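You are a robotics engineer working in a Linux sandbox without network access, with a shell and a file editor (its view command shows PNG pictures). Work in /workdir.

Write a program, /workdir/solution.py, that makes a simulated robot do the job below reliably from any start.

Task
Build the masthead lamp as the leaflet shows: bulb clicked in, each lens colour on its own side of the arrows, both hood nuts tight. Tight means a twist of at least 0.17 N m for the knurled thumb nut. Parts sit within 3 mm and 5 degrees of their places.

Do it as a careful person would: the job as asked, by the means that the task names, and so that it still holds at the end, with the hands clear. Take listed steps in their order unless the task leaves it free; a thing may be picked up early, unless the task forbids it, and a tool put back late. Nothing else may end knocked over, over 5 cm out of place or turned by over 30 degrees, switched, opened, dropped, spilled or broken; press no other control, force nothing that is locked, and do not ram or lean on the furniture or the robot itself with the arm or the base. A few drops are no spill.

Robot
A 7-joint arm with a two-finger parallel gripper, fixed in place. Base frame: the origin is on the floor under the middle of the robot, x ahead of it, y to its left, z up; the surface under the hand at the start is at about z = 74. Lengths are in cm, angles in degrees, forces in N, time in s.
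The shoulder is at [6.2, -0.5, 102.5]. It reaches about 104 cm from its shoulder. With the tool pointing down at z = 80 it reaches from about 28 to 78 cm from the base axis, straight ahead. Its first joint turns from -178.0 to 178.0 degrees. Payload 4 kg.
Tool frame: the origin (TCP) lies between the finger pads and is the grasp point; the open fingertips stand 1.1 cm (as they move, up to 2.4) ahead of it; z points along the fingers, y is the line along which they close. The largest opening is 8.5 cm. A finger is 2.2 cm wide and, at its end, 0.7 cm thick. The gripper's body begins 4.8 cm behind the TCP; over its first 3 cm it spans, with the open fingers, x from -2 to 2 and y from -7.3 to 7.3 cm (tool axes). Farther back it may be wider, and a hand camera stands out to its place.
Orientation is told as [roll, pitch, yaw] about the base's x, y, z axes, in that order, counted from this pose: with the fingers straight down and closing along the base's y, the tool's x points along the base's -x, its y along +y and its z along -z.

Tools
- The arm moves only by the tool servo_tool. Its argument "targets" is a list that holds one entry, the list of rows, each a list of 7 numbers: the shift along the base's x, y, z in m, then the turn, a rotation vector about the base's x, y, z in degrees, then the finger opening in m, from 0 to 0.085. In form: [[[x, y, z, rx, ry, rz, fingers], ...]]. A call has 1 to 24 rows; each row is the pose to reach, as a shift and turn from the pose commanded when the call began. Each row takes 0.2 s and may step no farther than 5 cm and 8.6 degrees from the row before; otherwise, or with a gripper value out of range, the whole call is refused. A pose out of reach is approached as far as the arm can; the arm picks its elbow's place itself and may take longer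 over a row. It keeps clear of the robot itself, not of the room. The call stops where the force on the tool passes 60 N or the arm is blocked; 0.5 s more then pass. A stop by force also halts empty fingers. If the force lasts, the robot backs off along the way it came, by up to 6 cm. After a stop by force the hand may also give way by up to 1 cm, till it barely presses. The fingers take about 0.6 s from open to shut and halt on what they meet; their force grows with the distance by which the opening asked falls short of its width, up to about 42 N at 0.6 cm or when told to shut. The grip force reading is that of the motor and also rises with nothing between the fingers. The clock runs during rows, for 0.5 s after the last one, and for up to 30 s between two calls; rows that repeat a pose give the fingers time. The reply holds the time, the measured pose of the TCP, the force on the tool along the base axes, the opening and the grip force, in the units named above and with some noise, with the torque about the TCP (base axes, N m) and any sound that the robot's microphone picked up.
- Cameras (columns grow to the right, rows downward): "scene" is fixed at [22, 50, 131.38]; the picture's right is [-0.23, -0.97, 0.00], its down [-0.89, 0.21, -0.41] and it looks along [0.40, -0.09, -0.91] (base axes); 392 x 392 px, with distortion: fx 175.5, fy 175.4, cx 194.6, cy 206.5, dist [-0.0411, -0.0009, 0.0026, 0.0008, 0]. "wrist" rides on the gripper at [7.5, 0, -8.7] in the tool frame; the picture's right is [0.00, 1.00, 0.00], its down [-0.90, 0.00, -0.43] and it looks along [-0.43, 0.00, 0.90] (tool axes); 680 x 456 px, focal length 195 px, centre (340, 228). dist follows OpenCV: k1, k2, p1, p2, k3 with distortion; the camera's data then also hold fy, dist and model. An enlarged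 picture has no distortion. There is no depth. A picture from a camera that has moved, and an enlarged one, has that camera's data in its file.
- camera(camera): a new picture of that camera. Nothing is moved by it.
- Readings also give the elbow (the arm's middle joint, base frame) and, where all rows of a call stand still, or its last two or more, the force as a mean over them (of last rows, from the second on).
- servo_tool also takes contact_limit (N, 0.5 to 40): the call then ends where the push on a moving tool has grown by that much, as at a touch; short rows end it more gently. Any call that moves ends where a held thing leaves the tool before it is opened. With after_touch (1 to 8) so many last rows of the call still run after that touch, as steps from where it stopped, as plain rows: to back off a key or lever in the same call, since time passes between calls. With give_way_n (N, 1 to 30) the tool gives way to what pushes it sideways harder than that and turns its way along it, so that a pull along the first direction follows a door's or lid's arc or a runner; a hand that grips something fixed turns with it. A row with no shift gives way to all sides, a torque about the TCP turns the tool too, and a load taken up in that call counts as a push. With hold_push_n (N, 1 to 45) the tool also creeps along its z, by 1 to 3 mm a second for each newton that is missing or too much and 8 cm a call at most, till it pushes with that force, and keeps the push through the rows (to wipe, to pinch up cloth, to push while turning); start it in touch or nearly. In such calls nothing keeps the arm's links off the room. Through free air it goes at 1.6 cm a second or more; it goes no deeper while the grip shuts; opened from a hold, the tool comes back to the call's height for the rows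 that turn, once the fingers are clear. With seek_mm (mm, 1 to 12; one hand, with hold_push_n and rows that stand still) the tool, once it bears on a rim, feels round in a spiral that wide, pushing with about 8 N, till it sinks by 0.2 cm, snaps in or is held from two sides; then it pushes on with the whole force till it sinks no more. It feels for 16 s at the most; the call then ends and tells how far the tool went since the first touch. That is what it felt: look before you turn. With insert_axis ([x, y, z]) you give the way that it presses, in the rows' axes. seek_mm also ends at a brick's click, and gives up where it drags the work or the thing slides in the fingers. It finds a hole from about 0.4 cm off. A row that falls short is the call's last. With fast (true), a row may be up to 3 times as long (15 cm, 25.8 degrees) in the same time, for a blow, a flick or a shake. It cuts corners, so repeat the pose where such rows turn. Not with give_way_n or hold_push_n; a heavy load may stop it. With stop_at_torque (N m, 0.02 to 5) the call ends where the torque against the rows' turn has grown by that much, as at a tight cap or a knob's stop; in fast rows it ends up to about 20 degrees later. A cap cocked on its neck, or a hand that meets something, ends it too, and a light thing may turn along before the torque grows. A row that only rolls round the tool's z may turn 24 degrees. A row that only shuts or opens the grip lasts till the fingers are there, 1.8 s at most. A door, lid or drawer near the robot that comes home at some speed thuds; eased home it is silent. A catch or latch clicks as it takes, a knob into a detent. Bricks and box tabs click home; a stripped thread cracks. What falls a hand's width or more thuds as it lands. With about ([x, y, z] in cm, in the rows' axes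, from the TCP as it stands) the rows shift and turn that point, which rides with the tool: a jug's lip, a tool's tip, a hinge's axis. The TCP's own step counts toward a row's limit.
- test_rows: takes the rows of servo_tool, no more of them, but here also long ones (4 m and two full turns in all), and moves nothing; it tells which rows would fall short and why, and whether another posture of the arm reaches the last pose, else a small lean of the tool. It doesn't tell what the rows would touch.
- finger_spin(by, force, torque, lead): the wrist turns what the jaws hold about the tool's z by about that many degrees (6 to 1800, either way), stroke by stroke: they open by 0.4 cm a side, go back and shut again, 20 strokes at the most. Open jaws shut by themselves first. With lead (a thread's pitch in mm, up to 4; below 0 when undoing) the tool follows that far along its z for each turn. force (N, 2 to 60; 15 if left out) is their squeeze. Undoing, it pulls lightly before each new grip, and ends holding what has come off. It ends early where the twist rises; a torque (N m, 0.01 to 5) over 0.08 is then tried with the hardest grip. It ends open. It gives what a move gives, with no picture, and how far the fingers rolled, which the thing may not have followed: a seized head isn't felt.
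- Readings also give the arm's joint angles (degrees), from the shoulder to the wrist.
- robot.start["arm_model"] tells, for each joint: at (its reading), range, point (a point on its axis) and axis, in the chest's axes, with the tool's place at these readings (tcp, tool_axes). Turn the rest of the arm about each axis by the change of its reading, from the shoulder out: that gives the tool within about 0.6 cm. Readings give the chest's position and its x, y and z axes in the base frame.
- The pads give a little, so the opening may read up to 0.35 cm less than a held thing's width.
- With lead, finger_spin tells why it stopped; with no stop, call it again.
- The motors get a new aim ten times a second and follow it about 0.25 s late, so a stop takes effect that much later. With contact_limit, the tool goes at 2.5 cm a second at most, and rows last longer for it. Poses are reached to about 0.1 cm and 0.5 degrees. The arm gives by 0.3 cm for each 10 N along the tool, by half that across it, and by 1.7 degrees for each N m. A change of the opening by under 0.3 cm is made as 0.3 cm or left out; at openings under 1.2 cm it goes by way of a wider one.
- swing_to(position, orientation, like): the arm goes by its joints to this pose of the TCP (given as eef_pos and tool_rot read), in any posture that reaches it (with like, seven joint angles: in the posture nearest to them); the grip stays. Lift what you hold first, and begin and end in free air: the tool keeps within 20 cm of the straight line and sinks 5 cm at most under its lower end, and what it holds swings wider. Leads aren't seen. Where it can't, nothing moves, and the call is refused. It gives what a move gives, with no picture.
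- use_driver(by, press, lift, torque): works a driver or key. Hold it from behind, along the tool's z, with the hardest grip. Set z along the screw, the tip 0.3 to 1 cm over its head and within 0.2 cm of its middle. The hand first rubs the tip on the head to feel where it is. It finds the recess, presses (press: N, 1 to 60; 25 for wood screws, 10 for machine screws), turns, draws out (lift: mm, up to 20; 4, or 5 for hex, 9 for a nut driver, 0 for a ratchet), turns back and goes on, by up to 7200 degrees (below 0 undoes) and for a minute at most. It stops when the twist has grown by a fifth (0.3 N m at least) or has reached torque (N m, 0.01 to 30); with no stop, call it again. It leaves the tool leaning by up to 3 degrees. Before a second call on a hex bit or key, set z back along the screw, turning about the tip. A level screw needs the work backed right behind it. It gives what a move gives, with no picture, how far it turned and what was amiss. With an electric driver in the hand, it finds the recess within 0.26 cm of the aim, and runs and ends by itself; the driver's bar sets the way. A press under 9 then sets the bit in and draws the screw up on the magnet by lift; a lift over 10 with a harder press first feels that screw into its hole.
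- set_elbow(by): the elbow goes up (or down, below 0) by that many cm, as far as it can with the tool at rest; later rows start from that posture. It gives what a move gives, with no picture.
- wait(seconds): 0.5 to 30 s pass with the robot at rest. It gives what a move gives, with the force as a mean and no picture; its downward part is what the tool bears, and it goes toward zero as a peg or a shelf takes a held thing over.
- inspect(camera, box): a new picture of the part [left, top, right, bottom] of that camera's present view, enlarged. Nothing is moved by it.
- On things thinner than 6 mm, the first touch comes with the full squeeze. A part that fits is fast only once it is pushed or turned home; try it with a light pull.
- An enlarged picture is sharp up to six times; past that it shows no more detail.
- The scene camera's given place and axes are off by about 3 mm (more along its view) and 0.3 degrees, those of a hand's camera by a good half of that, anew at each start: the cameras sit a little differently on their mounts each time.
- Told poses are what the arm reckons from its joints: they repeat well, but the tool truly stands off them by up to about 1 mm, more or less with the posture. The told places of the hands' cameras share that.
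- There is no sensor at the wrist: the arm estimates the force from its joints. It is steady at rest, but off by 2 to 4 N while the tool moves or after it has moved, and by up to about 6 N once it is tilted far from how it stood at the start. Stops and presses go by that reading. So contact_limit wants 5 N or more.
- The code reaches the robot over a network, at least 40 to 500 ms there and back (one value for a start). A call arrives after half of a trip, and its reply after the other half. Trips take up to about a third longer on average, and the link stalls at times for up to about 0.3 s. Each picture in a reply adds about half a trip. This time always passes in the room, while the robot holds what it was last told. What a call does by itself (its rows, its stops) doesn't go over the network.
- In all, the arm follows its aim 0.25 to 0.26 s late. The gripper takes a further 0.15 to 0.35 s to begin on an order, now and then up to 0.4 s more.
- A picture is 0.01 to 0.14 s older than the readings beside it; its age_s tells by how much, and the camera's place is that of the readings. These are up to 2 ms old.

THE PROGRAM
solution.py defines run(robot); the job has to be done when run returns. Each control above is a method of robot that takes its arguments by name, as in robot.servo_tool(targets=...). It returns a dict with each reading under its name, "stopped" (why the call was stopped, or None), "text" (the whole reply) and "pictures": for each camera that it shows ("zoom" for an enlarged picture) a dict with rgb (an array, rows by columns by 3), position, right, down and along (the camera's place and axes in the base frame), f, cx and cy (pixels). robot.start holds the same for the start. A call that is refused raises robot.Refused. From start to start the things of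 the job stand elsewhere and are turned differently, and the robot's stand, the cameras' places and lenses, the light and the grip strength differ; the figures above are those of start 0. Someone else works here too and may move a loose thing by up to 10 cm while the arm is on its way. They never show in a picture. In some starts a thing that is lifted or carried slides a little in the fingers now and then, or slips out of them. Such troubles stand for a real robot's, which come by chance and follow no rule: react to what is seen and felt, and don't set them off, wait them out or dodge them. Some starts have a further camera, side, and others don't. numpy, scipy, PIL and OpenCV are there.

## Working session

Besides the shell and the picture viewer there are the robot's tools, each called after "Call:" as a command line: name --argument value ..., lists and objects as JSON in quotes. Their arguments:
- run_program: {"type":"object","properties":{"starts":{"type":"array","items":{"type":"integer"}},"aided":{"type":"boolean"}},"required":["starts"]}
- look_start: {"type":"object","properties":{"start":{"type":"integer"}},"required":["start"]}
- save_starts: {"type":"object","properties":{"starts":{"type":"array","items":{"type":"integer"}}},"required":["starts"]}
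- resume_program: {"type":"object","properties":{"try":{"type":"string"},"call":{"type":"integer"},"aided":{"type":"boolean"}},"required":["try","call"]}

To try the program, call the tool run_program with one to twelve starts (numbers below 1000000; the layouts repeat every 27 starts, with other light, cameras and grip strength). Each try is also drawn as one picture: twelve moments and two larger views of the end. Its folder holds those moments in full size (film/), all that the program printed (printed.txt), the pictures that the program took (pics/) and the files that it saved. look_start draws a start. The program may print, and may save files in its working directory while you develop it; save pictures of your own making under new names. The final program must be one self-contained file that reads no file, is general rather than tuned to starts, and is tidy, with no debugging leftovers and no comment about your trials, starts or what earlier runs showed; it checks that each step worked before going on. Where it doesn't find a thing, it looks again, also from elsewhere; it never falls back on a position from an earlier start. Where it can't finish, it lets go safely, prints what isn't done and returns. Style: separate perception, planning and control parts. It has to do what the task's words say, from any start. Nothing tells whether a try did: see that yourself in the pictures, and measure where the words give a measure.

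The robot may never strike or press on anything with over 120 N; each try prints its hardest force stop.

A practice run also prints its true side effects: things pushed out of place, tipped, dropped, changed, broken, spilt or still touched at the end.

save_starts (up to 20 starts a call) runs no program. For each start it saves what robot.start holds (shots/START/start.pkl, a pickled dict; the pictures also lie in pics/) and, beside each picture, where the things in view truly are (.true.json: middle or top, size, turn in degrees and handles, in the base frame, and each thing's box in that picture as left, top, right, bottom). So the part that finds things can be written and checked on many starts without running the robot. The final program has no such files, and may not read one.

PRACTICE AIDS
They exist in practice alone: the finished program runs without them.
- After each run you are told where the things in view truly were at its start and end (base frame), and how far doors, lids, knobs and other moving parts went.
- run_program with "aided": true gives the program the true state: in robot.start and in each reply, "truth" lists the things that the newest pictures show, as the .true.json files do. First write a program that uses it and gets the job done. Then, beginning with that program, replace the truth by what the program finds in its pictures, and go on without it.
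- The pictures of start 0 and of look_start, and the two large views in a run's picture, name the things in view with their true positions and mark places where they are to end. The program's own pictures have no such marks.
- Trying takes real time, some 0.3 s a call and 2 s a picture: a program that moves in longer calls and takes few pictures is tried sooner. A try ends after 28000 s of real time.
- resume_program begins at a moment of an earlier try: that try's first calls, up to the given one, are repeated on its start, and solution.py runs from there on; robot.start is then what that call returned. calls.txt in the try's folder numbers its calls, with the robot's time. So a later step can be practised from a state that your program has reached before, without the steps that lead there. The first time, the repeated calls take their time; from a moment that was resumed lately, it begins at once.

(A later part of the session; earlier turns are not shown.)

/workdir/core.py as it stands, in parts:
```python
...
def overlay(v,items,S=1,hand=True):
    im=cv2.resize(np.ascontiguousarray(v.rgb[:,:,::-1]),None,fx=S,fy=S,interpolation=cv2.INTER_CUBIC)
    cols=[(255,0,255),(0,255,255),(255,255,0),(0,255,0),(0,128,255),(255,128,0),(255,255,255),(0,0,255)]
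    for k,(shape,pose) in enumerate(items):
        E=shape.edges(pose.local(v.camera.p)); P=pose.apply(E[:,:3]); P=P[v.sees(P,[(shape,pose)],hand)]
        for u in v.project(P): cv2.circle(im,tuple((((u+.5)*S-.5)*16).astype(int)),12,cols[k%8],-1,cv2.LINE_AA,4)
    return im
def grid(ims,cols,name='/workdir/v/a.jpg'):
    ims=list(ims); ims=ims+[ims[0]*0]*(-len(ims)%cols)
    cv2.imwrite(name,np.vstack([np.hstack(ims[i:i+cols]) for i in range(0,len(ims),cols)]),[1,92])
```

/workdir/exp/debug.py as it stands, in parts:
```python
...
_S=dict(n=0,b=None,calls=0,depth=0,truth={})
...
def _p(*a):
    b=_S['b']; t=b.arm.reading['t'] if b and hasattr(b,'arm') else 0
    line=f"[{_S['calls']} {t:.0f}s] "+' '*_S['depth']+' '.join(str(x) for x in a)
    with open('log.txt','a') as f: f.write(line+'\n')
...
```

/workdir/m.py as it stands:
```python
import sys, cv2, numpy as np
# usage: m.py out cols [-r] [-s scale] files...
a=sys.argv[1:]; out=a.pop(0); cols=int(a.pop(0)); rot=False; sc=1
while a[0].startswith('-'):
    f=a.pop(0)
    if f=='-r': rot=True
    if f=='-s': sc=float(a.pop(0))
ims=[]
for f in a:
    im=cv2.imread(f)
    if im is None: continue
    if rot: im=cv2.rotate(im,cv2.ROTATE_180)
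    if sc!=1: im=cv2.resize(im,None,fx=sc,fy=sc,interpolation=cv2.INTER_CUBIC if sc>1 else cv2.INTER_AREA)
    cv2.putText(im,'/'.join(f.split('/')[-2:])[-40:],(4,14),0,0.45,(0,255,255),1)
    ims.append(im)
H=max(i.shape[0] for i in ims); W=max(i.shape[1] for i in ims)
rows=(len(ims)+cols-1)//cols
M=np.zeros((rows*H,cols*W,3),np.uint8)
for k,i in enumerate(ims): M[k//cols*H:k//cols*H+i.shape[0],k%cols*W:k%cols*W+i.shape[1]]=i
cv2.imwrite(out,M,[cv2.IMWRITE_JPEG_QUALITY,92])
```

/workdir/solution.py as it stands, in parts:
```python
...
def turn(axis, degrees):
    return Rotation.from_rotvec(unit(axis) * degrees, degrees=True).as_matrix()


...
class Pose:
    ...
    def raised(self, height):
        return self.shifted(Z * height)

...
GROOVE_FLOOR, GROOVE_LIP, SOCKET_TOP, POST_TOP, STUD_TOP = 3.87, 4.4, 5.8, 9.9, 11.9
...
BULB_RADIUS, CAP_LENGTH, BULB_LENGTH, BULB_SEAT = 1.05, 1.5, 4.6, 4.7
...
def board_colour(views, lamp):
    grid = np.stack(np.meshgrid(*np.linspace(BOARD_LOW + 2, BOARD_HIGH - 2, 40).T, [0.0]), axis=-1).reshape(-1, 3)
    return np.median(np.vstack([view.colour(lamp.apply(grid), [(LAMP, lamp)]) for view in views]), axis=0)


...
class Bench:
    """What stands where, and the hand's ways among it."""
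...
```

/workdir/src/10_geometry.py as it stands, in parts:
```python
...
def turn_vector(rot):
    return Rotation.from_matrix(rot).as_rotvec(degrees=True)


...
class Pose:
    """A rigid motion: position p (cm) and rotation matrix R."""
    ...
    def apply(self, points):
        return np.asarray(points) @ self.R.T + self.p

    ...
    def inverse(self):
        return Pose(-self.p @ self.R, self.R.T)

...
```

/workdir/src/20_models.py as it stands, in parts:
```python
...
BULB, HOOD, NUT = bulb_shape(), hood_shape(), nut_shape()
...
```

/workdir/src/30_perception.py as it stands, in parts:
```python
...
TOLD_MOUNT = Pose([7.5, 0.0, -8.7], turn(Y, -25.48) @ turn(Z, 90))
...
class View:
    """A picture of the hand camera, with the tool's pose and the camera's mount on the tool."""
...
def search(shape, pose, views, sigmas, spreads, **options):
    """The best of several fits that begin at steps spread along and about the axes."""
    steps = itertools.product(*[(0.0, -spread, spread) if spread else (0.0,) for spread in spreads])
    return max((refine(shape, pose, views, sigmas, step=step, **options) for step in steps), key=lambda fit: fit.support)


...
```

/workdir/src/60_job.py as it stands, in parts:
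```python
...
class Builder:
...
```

```bash
cd /workdir && cat src/60_job.py exp/debug.py build.py core.py
```

```text
# ----------------------------------------------------------------------------
# The job
# ----------------------------------------------------------------------------

TABLE_HEIGHT = 74.0
TOUCH = 7


class Builder:
    def __init__(self, robot):
        self.robot = robot
        self.arm = Arm(robot)
        self.model = self.arm.model
        self.camera = Camera(self.arm)
        self.hood = Part("hood", HOOD, is_yellow, [Pose()], hood_grasps())
        self.red = Part("red lens", SIDE_LENS, is_red, [LENS_STANDING], lens_grasps())
        self.green = Part("green lens", SIDE_LENS, is_green, [LENS_STANDING], lens_grasps())
        self.white = Part("white lens", STERN_LENS, is_white, [LENS_STANDING], lens_grasps(), margin=1.5)
        self.bulb = Part("bulb", BULB, is_yellow, [BULB_LYING, Pose()], lying_bulb_grasps(), margin=2.2)
        self.nuts = [Part("nut", NUT, is_yellow, [Pose()], nut_grasps((0, -12, 12, -24, 24)), yaws=[0]) for _ in range(2)]
        self.parts = [self.hood, self.red, self.green, self.white, self.bulb, *self.nuts]
        self.bench = self.grey = None
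        self.held = self.grasp = self.grip = None

    # Getting about

    def travel(self, goal):
        """Takes the hand and what it holds to the goal, or as far down over it as clears everything."""
        load = self.grip.apply(self.held.shape.corners) if self.held else np.zeros((0, 3))
        start, end = (self.bench.cleared(pose, self.arm.opening, load) for pose in (self.arm.aim, goal))
        way = [self.bench.cleared(pose, self.arm.opening, load) for pose in self.model.between(start, end)]
        self.arm.go(start, *way)
        if abs(self.arm.reading["joint angles"][2]) > 40:
            self.arm.reading = self.robot.set_elbow(by=15)

    def look_at(self, shape, pose, margin):
        view = self.camera.zoom(pose.apply(shape.bounds(margin)))
        self.arm.aim = view.tool
        return view

    # Finding things

    def find_bench(self):
        foot = self.model.points[0] * [1, 1, 0]
        ahead = self.model.outward(self.arm.pose.p)
        height = TABLE_HEIGHT + 38
        self.arm.move(self.arm.aim.raised(max(0.0, height - self.arm.aim.p[2])), Pose(foot + polar(46, ahead, height), self.arm.aim.R))
        for bearing in ahead + np.array([0, -35, 35, -70, 70]):
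            lookouts = (Pose(foot + polar(reach, bearing, height), tool_axes(bearing + yaw, 8)) for yaw in (0, 25, -25) for reach in (46, 52))
            if any(self.arm.swing(lookout) for lookout in lookouts):
                lamp = find_lamp(self.camera.wide(), Pose(foot + Z * (TABLE_HEIGHT + BOARD_THICKNESS), turn(Z, bearing)))
                if lamp:
                    self.bench = Bench(self.model, lamp, self.parts)
                    return self.calibrate_camera()
        raise Mishap("the lamp base was not found")

    def calibrate_camera(self):
        lamp, views, pad_views = self.bench.lamp, [], []
        outward = self.model.outward(lamp.p)
        for yaw, opening in ((-120, WIDE_OPEN), (-40, 2.5), (40, 6.0), (120, WIDE_OPEN)):
            self.travel(self.model.within_reach(Pose(lamp.p + Z * 20, tool_axes(outward + yaw))))
            views.append(self.look_at(LAMP, lamp, 0))
            if opening < WIDE_OPEN:
                self.arm.set_fingers(opening)
                pad_views.append(self.look_at(pads_shape(opening), self.arm.aim, 0.6))
                self.arm.opening = WIDE_OPEN
        mount, fit = calibrate(lamp, views, pad_views, self.camera.mount)
        if fit.support < 0.65:
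            raise Mishap("the camera's pictures of the lamp base do not agree")
        self.camera.mount = mount
        self.bench = Bench(self.model, fit.pose, self.parts)

    def survey(self):
        """Looks over the whole board for the parts that are still loose."""
        lamp, views = self.bench.lamp, []
        self.arm.opening = WIDE_OPEN
        for y in np.array([-22, 0, 22]) * (1 if lamp.local(self.arm.aim.p)[1] < 0 else -1):
            self.travel(self.model.within_reach(Pose(lamp.apply([8, y, 31]), tool_axes(heading(-lamp.R[:, 0])))))
            patch = box([BOARD_LOW[0], max(1.3 * y - 26, -42), 0], [BOARD_HIGH[0], min(1.3 * y + 26, 42), LENS_HEIGHT])
            views.append(self.camera.zoom(lamp.apply(patch)))
        self.grey = board_colour(views, lamp)
        loose = [part for part in self.parts if not part.fitted]
        for part in loose:
            part.pose = None
        for part in loose:
            fit = find_part(part, views, lamp, BOARD_LOW, BOARD_HIGH, 0.25, self.bench.things(), self.grey)
            part.pose = fit and fit.pose

    def still_there(self, part):
        """Takes a close look at a loose part; False if it is not about where it was seen last."""
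        view = self.look_at(part.shape, part.pose, 1.5)
        middle = part.pose.apply(part.shape.middle)
        frame = Pose([*middle[:2], self.bench.lamp.p[2]], self.bench.lamp.R)
        fit = find_part(part, [view], frame, [-3, -3], [3, 3], 0.2, self.bench.things(part), self.grey)
        if fit and part.shape in (NUT, BULB) and part.upright and fit.pose.R[2, 2] > 0.9:
            fit = fit._replace(pose=Pose(fit.pose.p, part.pose.R))
        same = fit and part.shape.apart(fit.pose, part.pose) < 0.7
        part.pose = fit and fit.pose
        return same

    # Taking and leaving parts

    def take(self, part, grasp):
        arm = self.arm
        arm.opening = grasp.opening
        self.travel(part.pose @ grasp.tool)
        if not self.still_there(part):
            return False
        goal = part.pose @ grasp.tool
        above = goal.raised(arm.aim.p[2] - goal.p[2])
        if not (arm.move(above) and arm.move(goal, step=0.5, contact_limit=TOUCH)):
            raise Mishap(f"the fingers met something on their way to the {part.name}")
        arm.set_fingers(0.0)
        if abs(arm.width - grasp.width + 0.15) > 0.4:
            raise Mishap(f"the fingers did not close on the {part.name}")
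        self.held, self.grasp = part, grasp
        view = self.look_at(part.shape, part.pose, 0.5)
        fit = search(part.shape, part.pose, [view], ON_BOARD, [0.2, 0.2, 0, 0, 0, 0], blockers=self.bench.things(part))
        self.grip = view.tool.inverse() @ fit.pose
        part.pose = None
        return True

    def fetch(self, part, grasps, goals):
        """Picks a part up so that it can be brought to one of the goals, and returns that goal."""
        for _ in range(6):
            if part.pose is None:
                self.survey()
            if part.pose is None:
                raise Mishap(f"the {part.name} was not found")
            plan = self.bench.choose(part, part.pose, grasps, goals)
            if plan and self.take(part, plan[0]):
                return plan[1]
            if not plan:
                detour = self.bench.detour(part, grasps, goals)
                if not detour:
                    raise Mishap(f"there is no way to take the {part.name}")
                if self.take(part, detour[0]):
                    self.set_down(detour[1])
        raise Mishap(f"the {part.name} could not be taken")

    def check_grip(self):
        """Looks how the part sits in the fingers now."""
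        shape = self.held.shape
        view = self.look_at(shape, self.arm.pose @ self.grip, 0.8)
        fit = search(shape, view.tool @ self.grip, [view], [0.1, 0.03, 0.3, 0.3, 2, 0.3], [0, 0, 0.4, 0, 5, 0],
                     axes=view.tool.R, pivot=view.tool.apply(Z * 1.5))
        self.grip = view.tool.inverse() @ fit.pose

    def bring(self, pose):
        """Brings the held part to a pose in free air."""
        self.travel(pose @ self.grip.inverse())
        self.check_grip()
        goal = pose @ self.grip.inverse()
        self.arm.move(goal.raised(max(0.0, self.arm.aim.p[2] - goal.p[2])), goal, step=1.0)

    def lower(self, pose, beyond=0.2):
        """Lowers the held part towards a pose until it touches; returns how far short of the pose it stays."""
        goal = pose @ self.grip.inverse()
        self.arm.move(goal.raised(-beyond), step=0.25, contact_limit=TOUCH)
        return self.arm.pose.p[2] - goal.p[2]

    def release(self):
        part, self.held = self.held, None
        part.pose = self.arm.pose @ self.grip
        self.arm.set_fingers(self.grasp.opening)
        self.arm.move(self.bench.cleared(self.arm.aim, self.arm.opening), step=1.0)

    def set_down(self, place):
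        self.bring(place.raised(1.5))
        self.lower(place, 0.5)
        self.release()

    def refit(self, shape, pose):
        """The pose of a fixed thing as the hand camera sees it from here."""
        view = self.look_at(shape, pose, 0.5 if shape is RING else -1)
        blockers = [thing for thing in self.bench.things() if thing[0] is not shape] + [(self.held.shape, view.tool @ self.grip)]
        return refine(shape, pose, [view], [0.06, 0.06, 0, 0, 0, 0.15], blockers, reaches=FINE[1:]).pose

    # The steps of the leaflet

    def stand_bulb_in_ring(self):
        goal = self.fetch(self.bulb, leaning_bulb_grasps(), any_yaw(self.bench.ring))
        self.bring(goal.raised(RING_HEIGHT + 1.5))
        goal = goal.shifted(self.refit(RING, self.bench.ring).p - goal.p)
        self.arm.move(goal.raised(RING_HEIGHT + 0.5) @ self.grip.inverse(), step=0.5)
        if self.lower(goal) > 0.4:
            raise Mishap("the bulb did not go into the ring")
        self.release()
        self.bulb.pose = goal

    def fit_bulb(self):
        if not self.bulb.upright:
            self.stand_bulb_in_ring()
        seat = self.fetch(self.bulb, upright_bulb_grasps(), any_yaw(self.bench.lamp.raised(BULB_SEAT)))
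        self.bring(seat.raised(SOCKET_TOP - BULB_SEAT + 2.0))
        seat = self.refit(LAMP, self.bench.lamp) @ self.bench.lamp.inverse() @ seat
        self.arm.move(seat.raised(SOCKET_TOP - BULB_SEAT + 0.5) @ self.grip.inverse(), step=0.5)
        if self.lower(seat) > 0.5:
            raise Mishap("the bulb did not go into the socket")
        self.release()
        self.bulb.fitted = True
        self.click_in(seat)

    def click_in(self, seat):
        """Presses on the bulb with the shut fingers, harder and harder until it clicks."""
        arm = self.arm
        arm.set_fingers(0.0)
        top = Pose(seat.p + Z * (BULB_LENGTH + fingertip(0.0)), arm.aim.R)
        arm.go(top.raised(1.0), step=1.0)
        arm.move(top.raised(-0.3), step=0.25, contact_limit=TOUCH)
        clicked = arm.heard("snap", "click")
        while not clicked and arm.reading["ft_force"][2] < 50 and arm.move(arm.aim.raised(-0.2)):
            clicked = arm.heard("snap", "click")
            print(arm.reading["ft_force"], arm.pose.p - top.p)
        arm.move(top.raised(3.0), step=1.0)
        if not clicked:
            raise Mishap("the bulb did not click in")

    def fit_lens(self, lens, angle):
        seat = self.fetch(lens, lens.grasps, [self.bench.lamp @ Pose(Z * GROOVE_FLOOR, turn(Z, angle))])
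        outward = Pose(X * 0.4)
        self.bring(seat.raised(POST_TOP - GROOVE_FLOOR + 0.8) @ outward)
        seat = self.refit(LAMP, self.bench.lamp) @ self.bench.lamp.inverse() @ seat
        over_lip = seat.raised(GROOVE_LIP - GROOVE_FLOOR + 0.25)
        if self.lower(over_lip @ outward, 0) > 0.2:
            raise Mishap(f"the {lens.name} did not go between the posts")
        self.arm.move(over_lip @ self.grip.inverse(), step=0.15)
        short = self.lower(seat)
        print("short", short)
        if short > 0.25:
            raise Mishap(f"the {lens.name} did not go into its groove")
        self.release()
        lens.fitted = True

    def fit_hood(self):
        seat = self.fetch(self.hood, self.hood.grasps, [self.bench.lamp.raised(POST_TOP)])
        self.bring(seat.raised(STUD_TOP - POST_TOP + 0.8))
        seat = self.refit(LAMP, self.bench.lamp) @ self.bench.lamp.inverse() @ seat
        self.arm.move(seat.raised(STUD_TOP - POST_TOP + 0.3) @ self.grip.inverse(), step=0.25)
        short = self.lower(seat)
        print("short", short)
        if short > 0.25:
            raise Mishap("the hood did not go onto the studs")
        self.release()
        self.hood.fitted = True

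    def fit_nut(self, nut, angle):
        seat = self.fetch(nut, nut_grasps([0]), any_yaw(self.bench.lamp @ Pose(polar(STUD_CIRCLE, angle, STUD_TOP))))
        self.bring(seat.raised(1.2))
        seat = self.refit(LAMP, self.bench.lamp) @ self.bench.lamp.inverse() @ seat
        self.arm.move(seat.raised(0.4) @ self.grip.inverse(), step=0.25)
        short = self.lower(seat, 0.8)
        print("short", short)
        for i in range(8):
            self.arm.reading = self.robot.finger_spin(by=360, force=15, torque=0.25, lead=1.0)
            self.arm.aim = self.arm.pose
            self.held = None
            view = self.look_at(NUT, seat, 1.0)
            search(NUT, seat, [view], [0.05, 0.05, 1, 0, 0, 0], [0, 0, 0.6, 0, 0, 0])
        self.arm.opening = 4
        self.arm.move(self.arm.aim.raised(5))
        raise Mishap("stop")

    def build(self):
        self.find_bench()
        self.survey()
        self.fit_bulb()
        self.fit_lens(self.red, 56.25)
        self.fit_lens(self.green, -56.25)
        self.fit_lens(self.white, 180)
        self.fit_hood()
        self.fit_nut(self.nuts[0], 112.5)


def run(robot):
    builder = Builder(robot)
    try:
        builder.build()
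    except Mishap as mishap:
        print("Not done:", mishap)
# ---- development only
import pickle as _pk, time as _tm, os as _os, sys as _sys
np.set_printoptions(precision=2,suppress=True,linewidth=170)
_S=dict(n=0,b=None,calls=0,depth=0,truth={})
_log=open('log.txt','a') if _os.path.basename(_os.getcwd())!='workdir' else None
def _p(*a):
    b=_S['b']; t=b.arm.reading['t'] if b and hasattr(b,'arm') else 0
    line=f"[{_S['calls']} {t:.0f}s] "+' '*_S['depth']+' '.join(str(x) for x in a)
    with open('log.txt','a') as f: f.write(line+'\n')
def _ov(v,items):
    im=np.ascontiguousarray(v.rgb[:,:,::-1]).copy()
    cols=[(255,0,255),(0,255,255),(255,255,0),(0,255,0),(0,128,255),(255,128,0),(255,255,255),(0,0,255)]
    for k,(shape,pose) in enumerate(items):
        E=shape.edges(pose.local(v.camera.p))
        if not len(E): continue
        P=pose.apply(E[:,:3]); P=P[v.sees(P,[(shape,pose)])]
        for u in v.project(P): cv2.circle(im,tuple((u*16).astype(int)),16,cols[k%8],-1,cv2.LINE_AA,4)
    return im
def _save(tag,views,items):
    for v in views:
        _S['n']+=1; name=f"o{_S['n']:03d}_{tag}"
        cv2.imwrite(name+'.jpg',_ov(v,items),[1,88])
        _pk.dump(dict(tool=(v.tool.p,v.tool.R),cam=(v.camera.p,v.camera.R),f=v.focal,c=v.centre,rgb=cv2.imencode('.png',v.rgb)[1],w=v.opening,items=[(_nm(s),p.p,p.R) for s,p in items]),open(name+'.pkl','wb'))
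def _nm(s): return next((k for k,v in globals().items() if v is s and k.isupper()),'?')
def _fmt(a):
    if isinstance(a,Part): return a.name
    if isinstance(a,Shape): return _nm(a)
    if isinstance(a,Grasp): return f'G(tilt {angle_between(a.tool.R[:,2],-Z):.0f} cost {a.cost:.1f} op {a.opening:.1f})'
    if isinstance(a,Pose):
        b=_S['b']; a=b.bench.lamp.inverse()@a if b.bench else a
        return f'P({a.p} {heading(a.R[:,0]) if abs(a.R[2,0])<.7 else heading(a.R[:,2]):.1f} tilt {angle_between(a.R[:,2],Z):.1f})'
    if isinstance(a,(list,dict)): return f'[{len(a)}]'
    if isinstance(a,(float,np.floating)): return f'{a:.2f}'
    return str(a)[:40]
_top=[0]
def _wrapfit(name):
    g=globals()[name]
    def h(*a,**k):
        _top[0]+=1
        try: r=g(*a,**k)
        finally: _top[0]-=1
        if _top[0]==0:
            if name=='find_part':
                _p('find',a[0].name,r and (f'{r.support:.2f}/{r.count}',_fmt(r.pose)))
                if len(a[1])==1: _save('find',a[1],[(a[0].shape,r.pose)] if r else [])
                else: _S['sv']=a[1]
            elif name=='calibrate': _p('calib',r[0].p-TOLD_MOUNT.p,f'{r[1].support:.2f}',r[1].pose.p,heading(r[1].pose.R[:,0]))
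            elif name in('find_lamp',): _p('lamp',r and r.p)
            else:
                T=a[2][0].tool; d=r.pose.apply(a[0].middle)-a[1].apply(a[0].middle)
                _p(name,_nm(a[0]),f'{r.support:.2f}/{r.count}','d(tool)',d@T.R,turn_vector(r.pose.R@a[1].R.T)@T.R)
                _save(_sys._getframe(1).f_code.co_name,a[2],[(a[0],r.pose)])
        return r
    globals()[name]=h
for _n in ('refine','search','find_part','calibrate','find_lamp'): _wrapfit(_n)
def _wrapm(cls,name):
    g=getattr(cls,name)
    def h(self,*a,**k):
        if cls is Builder: _S['b']=self
        t0=_tm.process_time()
        if cls is Builder: _p(name,*map(_fmt,a))
        _S['depth']+=1
        try: r=g(self,*a,**k)
        except Mishap as e:
            if not getattr(e,'seen',0): e.seen=1; _p('MISHAP',e); print('mishap:',_S['calls'],e)
            raise
        finally: _S['depth']-=1
        if name=='survey': _save('survey',_S['sv'],[(p.shape,p.pose) for p in self.parts if p.pose])
        if cls is Bench: _p(name,'->',r and [_fmt(x) for x in r],f'{_tm.process_time()-t0:.1f}s') if _sys._getframe(1).f_code.co_name!='detour' else None
        elif r is not None and name not in('fetch','refit'): _p(' =>',_fmt(r))
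        return r
    setattr(cls,name,h)
for _n,_f in list(vars(Builder).items()):
    if callable(_f) and not isinstance(_f,staticmethod) and _n not in ('__init__','look_at','travel','build'): _wrapm(Builder,_n)
for _n in ('choose','detour'): _wrapm(Bench,_n)
class _Robot:
    def __init__(s,r): s._r=r; s.start=r.start; s.Refused=r.Refused
    def __getattr__(s,name):
        g=getattr(s._r,name)
        def h(**k):
            try: r=g(**k)
            except s.Refused as e: _p('REFUSED',name,e); raise
            _S['calls']+=1
            extra=[l for l in r['text'].split('\n') if not l.startswith(('t:','eef_pos','tool_rot','ft_force','wrist_torque','grip_','joint','elbow','chest','mean force','picture','truth'))]
            opts={a:b for a,b in k.items() if a not in('targets','box','camera','position','orientation','like')}
            if name not in('inspect','camera') and (extra or opts or r.get('stopped')):
                L=_S['b'].bench.lamp if _S['b'] and _S['b'].bench else Pose()
                _p('  >',name,opts,'at',L.local(r['eef_pos']),'F',r['ft_force'],'w',r['grip_width'],'|',' ; '.join(extra).replace('; the commanded pose now lies on the row\'s line, as far along as the tool got','').replace('the force on the tool changed by as much as was asked','touch'))
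            return r
        return h
_run=run
def run(robot):
    _run(_Robot(robot))
import sys,glob
# usage: build.py [extra files]
parts=[open(f).read().rstrip('\n')+'\n' for f in sorted(glob.glob('/workdir/src/*.py'))+sys.argv[1:]]
open('/workdir/solution.py','w').write('\n\n'.join(parts))
compile(open('/workdir/solution.py').read(),'solution.py','exec')
import pickle, sys, glob, json, time, os
for f in sorted(glob.glob('/workdir/src/*.py')): exec(compile(open(f).read(),f,'exec'))
np.set_printoptions(precision=2,suppress=True,linewidth=170)
NOMINAL=Pose([7.5,0,-8.7],Rotation.from_matrix(np.array([[0,1,0],[-0.9027,0,-0.4302],[-0.4302,0,0.9027]]).T).as_matrix())
def truth(s):
    T={}
    for f in glob.glob(f'/workdir/shots/{s}/pics/*.true.json'):
        for t in json.load(open(f))['things']: T[(t['name'],tuple(t['centre']))]=t
    return list(T.values())
def lamp_of(T):
    b=[t for t in T if 'base' in t['name']]
    return Pose([*b[0]['centre'][:2],b[0]['foot_top_z'][0]],turn(Z,b[0]['yaw']-90)) if b else None
def overlay(v,items,S=1,hand=True):
    im=cv2.resize(np.ascontiguousarray(v.rgb[:,:,::-1]),None,fx=S,fy=S,interpolation=cv2.INTER_CUBIC)
    cols=[(255,0,255),(0,255,255),(255,255,0),(0,255,0),(0,128,255),(255,128,0),(255,255,255),(0,0,255)]
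    for k,(shape,pose) in enumerate(items):
        E=shape.edges(pose.local(v.camera.p)); P=pose.apply(E[:,:3]); P=P[v.sees(P,[(shape,pose)],hand)]
        for u in v.project(P): cv2.circle(im,tuple((((u+.5)*S-.5)*16).astype(int)),12,cols[k%8],-1,cv2.LINE_AA,4)
    return im
def grid(ims,cols,name='/workdir/v/a.jpg'):
    ims=list(ims); ims=ims+[ims[0]*0]*(-len(ims)%cols)
    cv2.imwrite(name,np.vstack([np.hstack(ims[i:i+cols]) for i in range(0,len(ims),cols)]),[1,92])
```

```bash
cd /workdir && ls runs/ runs/012_start16 && tail -60 runs/012_start16/log.txt && cat t3.py | head -30
```

```text
runs/:
002_start1
004_start6
005_start16
005_start6
006_start25
007_start25
008_start0
008_start16
009_start13
009_start15
009_start19
009_start2
009_start20
009_start22
009_start26
009_start3
009_start6
009_start7
010_start7
011_start16
012_start16

runs/012_start16:
calls.txt
film
film.png
log.txt
o001_survey.jpg
o001_survey.pkl
o002_survey.jpg
o002_survey.pkl
o003_survey.jpg
o003_survey.pkl
o004_find.jpg
o004_find.pkl
o005_take.jpg
o005_take.pkl
o006_check_grip.jpg
o006_check_grip.pkl
o007_find.jpg
o007_find.pkl
o008_take.jpg
o008_take.pkl
o009_check_grip.jpg
o009_check_grip.pkl
o010_refit.jpg
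o010_refit.pkl
o011_find.jpg
o011_find.pkl
o012_take.jpg
o012_take.pkl
o013_check_grip.jpg
o013_check_grip.pkl
o014_refit.jpg
o014_refit.pkl
o015_find.jpg
o015_find.pkl
o016_take.jpg
o016_take.pkl
o017_check_grip.jpg
o017_check_grip.pkl
o018_refit.jpg
o018_refit.pkl
o019_find.jpg
o019_find.pkl
o020_take.jpg
o020_take.pkl
o021_check_grip.jpg
o021_check_grip.pkl
o022_refit.jpg
o022_refit.pkl
o023_find.jpg
o023_find.pkl
o024_take.jpg
o024_take.pkl
o025_check_grip.jpg
o025_check_grip.pkl
o026_refit.jpg
o026_refit.pkl
o027_find.jpg
o027_find.pkl
o028_take.jpg
o028_take.pkl
o029_check_grip.jpg
o029_check_grip.pkl
o030_refit.jpg
o030_refit.pkl
pics
printed.txt
solution.py
[98 194s]     find green lens ('0.86/93', 'P([  8.46 -34.54   0.  ] 29.4 tilt 0.0)')
[98 194s]     => True
[100 195s]      > servo_tool {'contact_limit': 7} at [ 12.16 -32.42   5.9 ] F [0.8, -0.2, 3.3] w 2.39 | 
[102 199s]    search SIDE_LENS 0.84/61 d(tool) [-0.01 -0.04  0.  ] [ 0.   -0.   -0.46]
[102 199s]    => True
[102 199s]  bring P([ 0.22 -0.33 10.7 ] -56.2 tilt 0.0)
[103 203s]   check_grip
[104 203s]    search SIDE_LENS 0.86/61 d(tool) [0.   0.   0.01] [-0.02 -0.01  0.09]
[105 205s]  refit LAMP P([0. 0. 0.] -0.0 tilt 0.0)
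[106 205s]   refine LAMP 0.75/270 d(tool) [ 0.01  0.03 -0.  ] [-0.    0.    0.04]
[106 205s]  lower P([ 0.19 -0.32  4.65] -56.3 tilt 0.0) 0
[107 205s]     > servo_tool {'contact_limit': 7} at [ 2.68 -3.73 10.77] F [0.1, -0.4, 1.2] w 0.8 | 
[108 211s]     > servo_tool {'contact_limit': 7} at [ 2.6  -3.74 10.59] F [-0.2, -1.6, 1.4] w 0.8 | 
[108 212s]   => 0.03
[109 213s]  lower P([-0.03  0.02  3.87] -56.3 tilt 0.0)
[110 213s]     > servo_tool {'contact_limit': 7} at [ 2.35 -3.39  9.88] F [0.9, 1.3, 2.5] w 0.8 | stopped in row 4: touch
[110 215s]   => 0.10
[110 215s]  release
[112 218s] fit_lens white lens 180
[112 218s]  fetch white lens [98] [1]
[112 218s]   choose -> ['G(tilt 0 cost 0.0 op 2.4)', 'P([0.   0.   3.87] 180.0 tilt 0.0)'] 0.1s
[112 218s]   take white lens G(tilt 0 cost 0.0 op 2.4)
[113 221s]    still_there white lens
[114 221s]     find white lens ('0.88/82', 'P([  2.11 -14.65   0.  ] -76.1 tilt 0.0)')
[114 221s]     => True
[116 222s]      > servo_tool {'contact_limit': 7} at [  3.17 -18.74   5.93] F [2.0, -0.3, 0.7] w 2.39 | 
[118 226s]    search STERN_LENS 0.74/52 d(tool) [-0.01 -0.03 -0.  ] [-0.  -0.   0.2]
[118 226s]    => True
[118 226s]  bring P([-0.4  0.  10.7] 180.0 tilt 0.0)
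[120 233s]   check_grip
[121 233s]    search STERN_LENS 0.86/61 d(tool) [0.02 0.01 0.01] [-0.23  0.38 -0.04]
[122 235s]  refit LAMP P([0. 0. 0.] -0.0 tilt 0.0)
[123 235s]   refine LAMP 0.79/219 d(tool) [ 0.01  0.03 -0.  ] [ 0. -0.  0.]
[123 235s]  lower P([-0.37  0.01  4.65] 180.0 tilt 0.0) 0
[124 235s]     > servo_tool {'contact_limit': 7} at [-4.51 -0.05 10.78] F [-0.6, 1.0, 0.5] w 0.8 | 
[125 240s]     > servo_tool {'contact_limit': 7} at [-4.52 -0.05 10.63] F [-2.1, -0.6, 3.1] w 0.8 | 
[125 241s]   => 0.05
[126 242s]  lower P([0.03 0.01 3.87] 180.0 tilt 0.0)
[127 242s]     > servo_tool {'contact_limit': 7} at [-4.11 -0.03  9.94] F [-0.6, -0.1, 0.7] w 0.8 | stopped in row 4: touch
[127 244s]   => 0.14
[127 244s]  release
[129 247s] fit_hood
[129 247s]  fetch hood [120] [1]
[129 247s]   choose -> ['G(tilt 0 cost 0.0 op 4.4)', 'P([0.  0.  9.9] -0.0 tilt 0.0)'] 0.1s
[129 247s]   take hood G(tilt 0 cost 0.0 op 4.4)
[130 252s]    still_there hood
[131 252s]     find hood ('0.84/191', 'P([13.12 32.13  0.  ] -151.1 tilt 0.0)')
[131 252s]     => True
[133 254s]      > servo_tool {'contact_limit': 7} at [13.13 32.21  3.81] F [-1.3, -1.1, 3.0] w 4.41 | 
[135 258s]    search HOOD 0.81/162 d(tool) [-0.02  0.02 -0.  ] [-0.   -0.   -0.04]
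[135 258s]    => True
[135 258s]  bring P([ 0.   0.  12.7] -0.0 tilt 0.0)
[137 266s]   check_grip
[138 266s]    search HOOD 0.54/161 d(tool) [ 0.01 -0.    0.3 ] [ 0.07 -0.49 -0.  ]
[139 268s]  refit LAMP P([0. 0. 0.] -0.0 tilt 0.0)
[140 268s]   refine LAMP 0.83/101 d(tool) [-0.01 -0.   -0.  ] [ 0.   -0.   -0.08]
[141 269s]  lower P([ 0.01 -0.    9.9 ] 0.1 tilt 0.0)
[142 269s]     > servo_tool {'contact_limit': 7} at [ 0.01  0.08 15.95] F [1.1, -1.9, -2.1] w 2.72 | stopped in row 5: touch
[142 271s]   => 1.87
[142 271s]  MISHAP the hood did not go onto the studs
from core import *
def unpk(d):
    v=View(dict(position=[0,0,0],right=X,down=Y,along=Z,f=d['f'],cx=d['c'][0]+.5,cy=d['c'][1]+.5,rgb=d['rgb']),TOLD_MOUNT,d['w'])
    v.tool=Pose(*d['tool']); v.camera=Pose(*d['cam']); return v
if __name__=='__main__':
    ims=[]
    for r in ('008_start0','008_start16'):
        d=pickle.load(open(f'runs/{r}/survey.pkl','rb')); L=Pose(*d['lamp'])
        ims+=[overlay(unpk(v),[(LAMP,L),(RING,L@Pose(RING_AT))]) for v in d['survey']]
    ims+=[overlay(unpk(d['views'][0]),[(LAMP,L)])]+[overlay(v,[(pads_shape(v.opening),v.tool)],hand=False) for v in map(unpk,d['pads'])]
    grid(ims,3)
```

```bash
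cd /workdir && python3 m.py v/a.jpg 2 runs/012_start16/o028_take.jpg runs/012_start16/o029_check_grip.jpg && cat runs/012_start16/calls.txt | tail -20
```

```text
123 234.8 s inspect
124 240.3 s servo_tool
125 241.1 s servo_tool
126 242.3 s servo_tool
127 244.0 s servo_tool
128 245.2 s servo_tool
129 247.4 s servo_tool
130 252.1 s servo_tool
131 252.2 s inspect
132 253.5 s servo_tool
133 256.5 s servo_tool
134 258.1 s servo_tool
135 258.2 s inspect
136 263.9 s servo_tool
137 266.5 s servo_tool
138 266.6 s inspect
139 267.9 s servo_tool
140 268.0 s inspect
141 269.1 s servo_tool
142 270.8 s servo_tool
```

View /workdir/v/a.jpg

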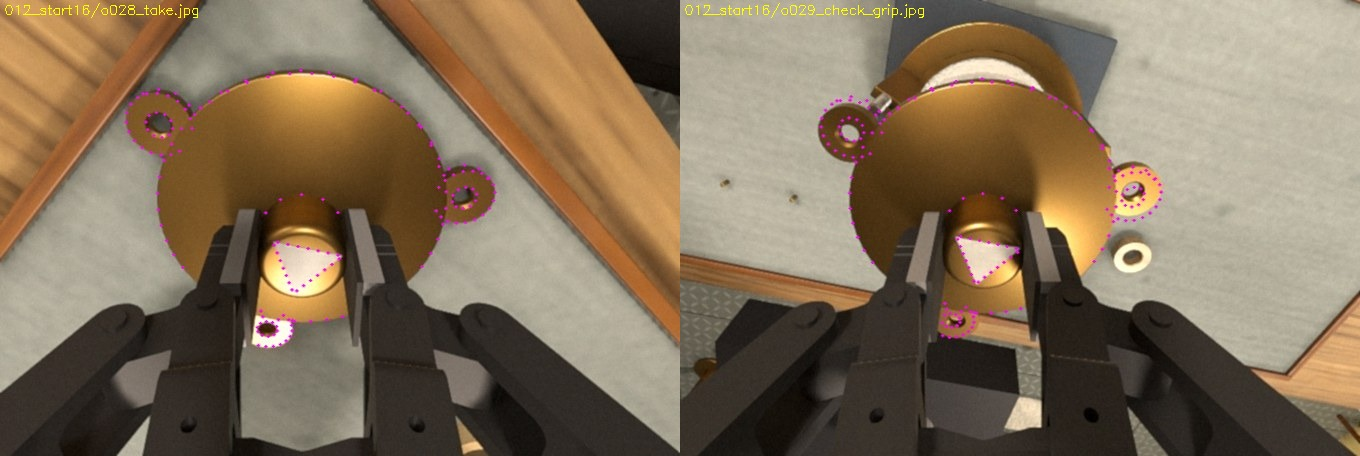

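```bash
cd /workdir && cat >> core.py <<'EOF'
def load(f):
    d=pickle.load(open(f,'rb'))
    v=View(dict(position=[0,0,0],right=X,down=Y,along=Z,f=d['f'],cx=d['c'][0]+.5,cy=d['c'][1]+.5,rgb=cv2.imdecode(d['rgb'],1)),TOLD_MOUNT,d['w'])
    v.tool=Pose(*d['tool']); v.camera=Pose(*d['cam'])
    return v,[(globals().get(n),Pose(p,R)) for n,p,R in d['items']]
EOF
cat > t8.py <<'EOF'
from core import *
ims=[]
for r in ('012_start16','011_start16','010_start7'):
  fs=sorted(glob.glob(f'runs/{r}/o*.pkl'))
  ref=None
  for f in fs:
    if 'take' in f:
        v,it=load(f); shape,pose=it[0]; ref=v.tool.inverse()@pose
    if 'check_grip' in f:
        v,it=load(f); t0=time.time()
        fit=search(shape,v.tool@ref,[v],[0.4,0.05,0.4,2,4,4],[0.4,0,0.4,0,0,3],axes=v.tool.R,pivot=v.tool.apply(Z*1.5))
        g=v.tool.inverse()@fit.pose
        print(f,f'{fit.support:.2f} {fit.count}',g.apply(shape.middle)-ref.apply(shape.middle),turn_vector(g.R@ref.R.T),f'{time.time()-t0:.1f}s')
        if shape is HOOD: ims.append(overlay(v,[(shape,fit.pose)],2))
grid(ims,1)
EOF
python3 t8.py
```

```text
runs/012_start16/o006_check_grip.pkl 0.81 98 [-0.05  0.01 -0.04] [-0.   -0.23 -0.05] 0.3s
runs/012_start16/o009_check_grip.pkl 0.92 111 [ 0.15 -0.    0.22] [ 0.01 -0.97 -0.04] 0.3s
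runs/012_start16/o013_check_grip.pkl 0.80 87 [0.09 0.01 0.18] [-0.05 -0.09 -0.21] 0.3s
runs/012_start16/o017_check_grip.pkl 0.85 61 [-0.01 -0.01  0.05] [ 0.04  0.08 -0.13] 0.2s
runs/012_start16/o021_check_grip.pkl 0.87 61 [-0.01 -0.    0.06] [0.01 0.06 0.38] 0.2s
runs/012_start16/o025_check_grip.pkl 0.85 61 [ 0.03  0.02 -0.02] [-0.34  0.4  -0.31] 0.2s
runs/012_start16/o029_check_grip.pkl 0.81 163 [-0.01  0.03  0.31] [ 0.09 -0.22 -2.42] 0.3s
runs/011_start16/o006_check_grip.pkl 0.84 99 [-0.05  0.    0.05] [ 0.01 -0.74 -0.24] 0.3s
runs/011_start16/o009_check_grip.pkl 0.92 113 [0.2  0.   0.17] [-0.02 -0.    0.3 ] 0.3s
runs/011_start16/o013_check_grip.pkl 0.84 85 [ 0.09 -0.02 -0.01] [-0.05 -0.61  0.1 ] 0.3s
```

View /workdir/v/a.jpg

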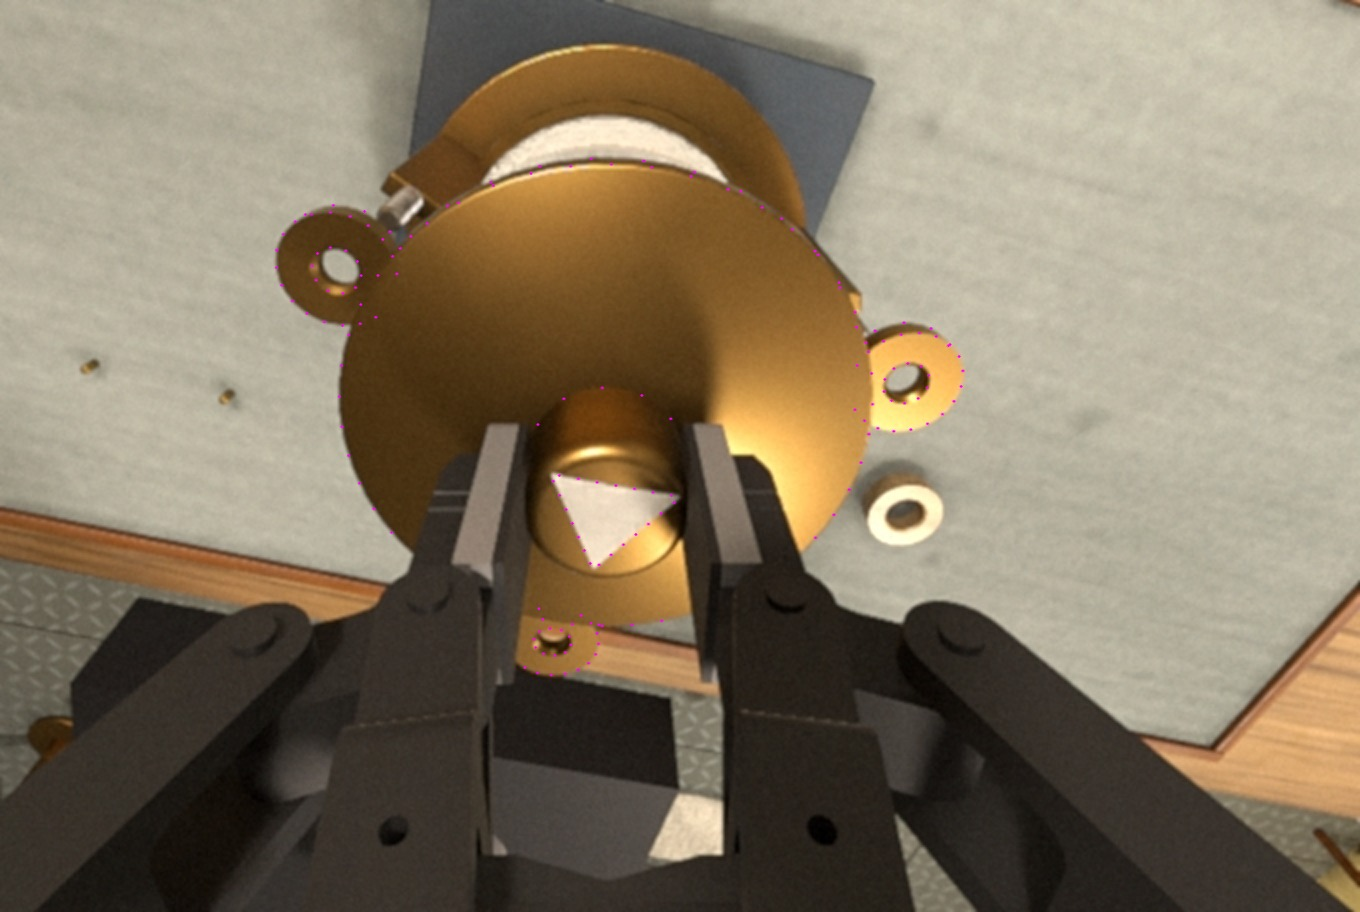

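```bash
cd /workdir && python3 - <<'EOF'
s=open('src/60_job.py').read()
s=s.replace('''[view], [0.1, 0.03, 0.3, 0.3, 2, 0.3], [0, 0, 0.4, 0, 5, 0],''','''[view], [0.4, 0.05, 0.4, 1, 4, 4], [0.4, 0, 0.4, 0, 0, 3],''')
open('src/60_job.py','w').write(s)
d=open('exp/debug.py').read()
d=d.replace('''        if cls is Builder: _p(name,*map(_fmt,a))
''','''        if cls is Builder: _p(name,*map(_fmt,a))
        if cls is Builder and name.startswith('fit_'): _dump(self)
''')
d=d.replace('''def _wrapm(cls,name):''','''def _T(p): return p and (p.p,p.R)
def _dump(b):
    _pk.dump(dict(mount=_T(b.camera.mount),lamp=_T(b.bench.lamp),grey=b.grey,aim=_T(b.arm.aim),opening=b.arm.opening,parts=[(_T(p.pose),p.fitted) for p in b.parts]),open(f"state{_S['calls']:03d}.pkl",'wb'))
def _wrapm(cls,name):''')
open('exp/debug.py','w').write(d)
EOF
cat > resume.py <<'EOF'
# usage: resume.py RUN CALL 'python code using b'   -> builds solution.py that resumes from that state
import sys,pickle,base64,subprocess,re
run,call,code=sys.argv[1],int(sys.argv[2]),sys.argv[3]
st=pickle.load(open(f'runs/{run}/state{call:03d}.pkl','rb'))
n=int(run.split('start')[1])
s0=pickle.load(open(f'shots/{n%27}/start.pkl','rb'))
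w=dict(s0['pictures']['wrist']); w['rgb']=None
st['start']={k:s0[k] for k in ('arm_model','chest position','chest axes')}; st['wrist']=w
open('exp/_resume.py','w').write(f'''
import base64 as _b64
def _run(robot):
    st=_pk.loads(_b64.b64decode({base64.b64encode(pickle.dumps(st))!r}))
    robot.start=dict(robot.start); 
    for k,v in st['start'].items(): robot.start.setdefault(k,v)
    if 'wrist' not in robot.start.get('pictures',{{}}):
        robot.start['pictures']=dict(wrist=dict(st['wrist'],rgb=np.zeros((456,680,3),np.uint8)))
    _S['calls']={call}
    b=Builder(robot); _S['b']=b
    b.camera.mount=Pose(*st['mount']); b.bench=Bench(b.model,Pose(*st['lamp']),b.parts); b.grey=st['grey']
    b.arm.aim=Pose(*st['aim']) if st['aim'] else b.arm.pose; b.arm.opening=st['opening']
    for p,(pose,fitted) in zip(b.parts,st['parts']): p.pose=pose and Pose(*pose); p.fitted=fitted
    try:
'''+''.join('        '+l+'\n' for l in code.split('\n'))+'''    except Mishap as m: print('Not done:',m)
''')
subprocess.run(['python3','build.py','exp/debug.py','exp/_resume.py'])
EOF
cat > t9.py <<'EOF'
from core import *
R='runs/012_start16/'
T=lambda p:(p.p,p.R)
v,it=load(R+'o003_survey.pkl'); mount=v.tool.inverse()@v.camera
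print([(s is not None and len(s.pieces),p.p) for s,p in it])
vs=[load(R+f'o00{i}_survey.pkl')[0] for i in (1,2,3)]
lamp=load(R+'o030_refit.pkl')[1][0][1]
grey=board_colour(vs,lamp)
lens=lambda a: lamp@Pose(Z*GROOVE_FLOOR,turn(Z,a))
parts=[(T(it[0][1]),False),(T(lens(56.25)),True),(T(lens(-56.25)),True),(T(lens(180)),True),(T(lamp.raised(BULB_SEAT)),True),(T(it[5][1]),False),(T(it[6][1]),False)]
pickle.dump(dict(mount=T(mount),lamp=T(lamp),grey=grey,aim=None,opening=2.4,parts=parts),open(R+'state129.pkl','wb'))
EOF
python3 t9.py && python3 resume.py 012_start16 129 'b.fit_hood()
b.fit_nut(b.nuts[0],112.5)'
```

```text
[(6, array([ 35.4 , -32.19,  75.1 ])), (5, array([ 34.1 , -18.93,  75.1 ])), (5, array([40.15, 34.45, 75.1 ])), (6, array([46.46, 14.59, 75.1 ])), (4, array([35.51,  5.48, 76.18])), (2, array([36.38,  0.54, 75.1 ])), (2, array([45.4 , 37.18, 75.1 ]))]
```

Call:
resume_program --try "012_start16" --call 129

```text
start 16: the program ran to its end; ended at 290 s after 23 calls; force stops 0; side effects: none; picture: runs/013_start16/film.png
truly, at the start (base frame, cm): red sector lens middle [31.9, -16.1, 78.2], turned 127.0 degrees; green sector lens middle [37.0, 32.8, 78.2], turned -151.0 degrees; white sector lens middle [45.6, 17.8, 78.2], turned 104.0 degrees; lamp hood middle [36.1, -31.8, 76.8], turned 119.0 degrees; masthead bulb middle [37.2, 7.0, 76.2], turned 39.0 degrees; knurled thumb nut middle [45.3, 37.3, 75.9], turned 12.0 degrees; knurled thumb nut middle [36.3, 0.6, 75.9], turned -158.0 degrees; masthead lamp base middle [48.5, 0.0, 81.1], turned -90.0 degrees; lamp work board middle [45.5, 0.0, 75.1], turned -90.0 degrees; masthead lamp leaflet middle [74.8, -8.1, 87.3], turned -94.0 degrees
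truly, at the end (base frame, cm): green sector lens middle [46.6, 2.9, 82.2], turned 123.0 degrees; lamp hood middle [47.7, 0.0, 86.8], turned -90.0 degrees; knurled thumb nut middle [45.3, 37.3, 75.9], turned 12.0 degrees; knurled thumb nut middle [39.0, -2.1, 75.9], turned -122.0 degrees; masthead lamp base middle [48.5, 0.0, 81.1], turned -90.0 degrees; lamp work board middle [45.5, 0.0, 75.1], turned -90.0 degrees; masthead lamp leaflet middle [74.8, -8.1, 87.3], turned -94.0 degrees
short 0.026081213432831873
mishap: 152 the hand did not get where it was sent
Not done: the hand did not get where it was sent
```

```bash
cd /workdir && cat runs/013_start16/log.txt; ls runs/013_start16 runs/013_start16/film
```

```text
[129 247s] fit_hood
[129 247s]  fetch hood [120] [1]
[129 247s]   choose -> ['G(tilt 0 cost 0.0 op 4.4)', 'P([0.  0.  9.9] -0.0 tilt 0.0)'] 0.4s
[129 247s]   take hood G(tilt 0 cost 0.0 op 4.4)
[130 252s]    still_there hood
[131 252s]     find hood ('0.84/191', 'P([13.11 32.15  0.  ] -151.2 tilt 0.0)')
[131 252s]     => True
[133 254s]      > servo_tool {'contact_limit': 7} at [13.06 32.25  3.8 ] F [1.6, 1.2, 1.8] w 4.41 | 
[135 258s]    search HOOD 0.81/162 d(tool) [ 0.05 -0.03  0.  ] [-0.    0.    0.02]
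[135 258s]    => True
[135 258s]  bring P([ 0.   0.  12.7] -0.0 tilt 0.0)
[137 267s]   check_grip
[138 267s]    search HOOD 0.81/163 d(tool) [-0.01  0.04  0.32] [ 0.12 -0.13 -2.55]
[139 268s]  refit LAMP P([0. 0. 0.] -0.0 tilt 0.0)
[140 268s]   refine LAMP 0.83/101 d(tool) [ 0.    0.03 -0.  ] [ 0.   -0.   -0.04]
[141 270s]  lower P([-0.01  0.03  9.9 ] 0.0 tilt 0.0)
[142 270s]     > servo_tool {'contact_limit': 7} at [ 0.03  0.05 14.09] F [2.0, -1.1, 3.4] w 2.72 | 
[142 272s]   => 0.03
[142 272s]  release
[144 275s] fit_nut nut 112.50
[144 275s]  fetch nut [24] [24]
[144 275s]   choose -> ['G(tilt 0 cost 0.0 op 3.9)', 'P([-2.22  5.37 11.9 ] -60.0 tilt 0.0)'] 0.4s
[144 275s]   take nut G(tilt 0 cost 0.0 op 3.9)
[145 278s]    still_there nut
[146 278s]     find nut ('0.85/114', 'P([12.21 -0.65  0.  ] 0.0 tilt 0.0)')
[146 278s]     => True
[148 280s]      > servo_tool {'contact_limit': 7} at [12.23 -0.58  4.87] F [1.6, 0.9, 4.0] w 3.88 | 
[149 285s]      > servo_tool {'contact_limit': 7} at [12.21 -0.57  2.87] F [0.2, 2.3, 1.5] w 3.88 | 
[151 288s]    search NUT 0.83/81 d(tool) [-0.02  0.08 -0.  ] [ 0.   -0.   -0.28]
[151 288s]    => True
[151 288s]  bring P([-2.22  5.37 13.1 ] -60.0 tilt 0.0)
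[152 288s]     > servo_tool {} at [11.73 -0.44 17.14] F [1.3, 0.5, 0.1] w 0.0 | stopped in row 5: the held thing left the tool; the commanded pose is now the measured one
[152 290s]   MISHAP the hand did not get where it was sent
runs/013_start16:
calls.txt
film
film.png
log.txt
o001_find.jpg
o001_find.pkl
o002_take.jpg
o002_take.pkl
o003_check_grip.jpg
o003_check_grip.pkl
o004_refit.jpg
o004_refit.pkl
o005_find.jpg
o005_find.pkl
o006_take.jpg
o006_take.pkl
pics
printed.txt
solution.py
state129.pkl
state144.pkl

runs/013_start16/film:
00_0s.png
01_21s.png
02_43s.png
03_72s.png
04_92s.png
05_108s.png
06_130s.png
07_154s.png
08_182s.png
09_218s.png
10_258s.png
11_290s.png
```

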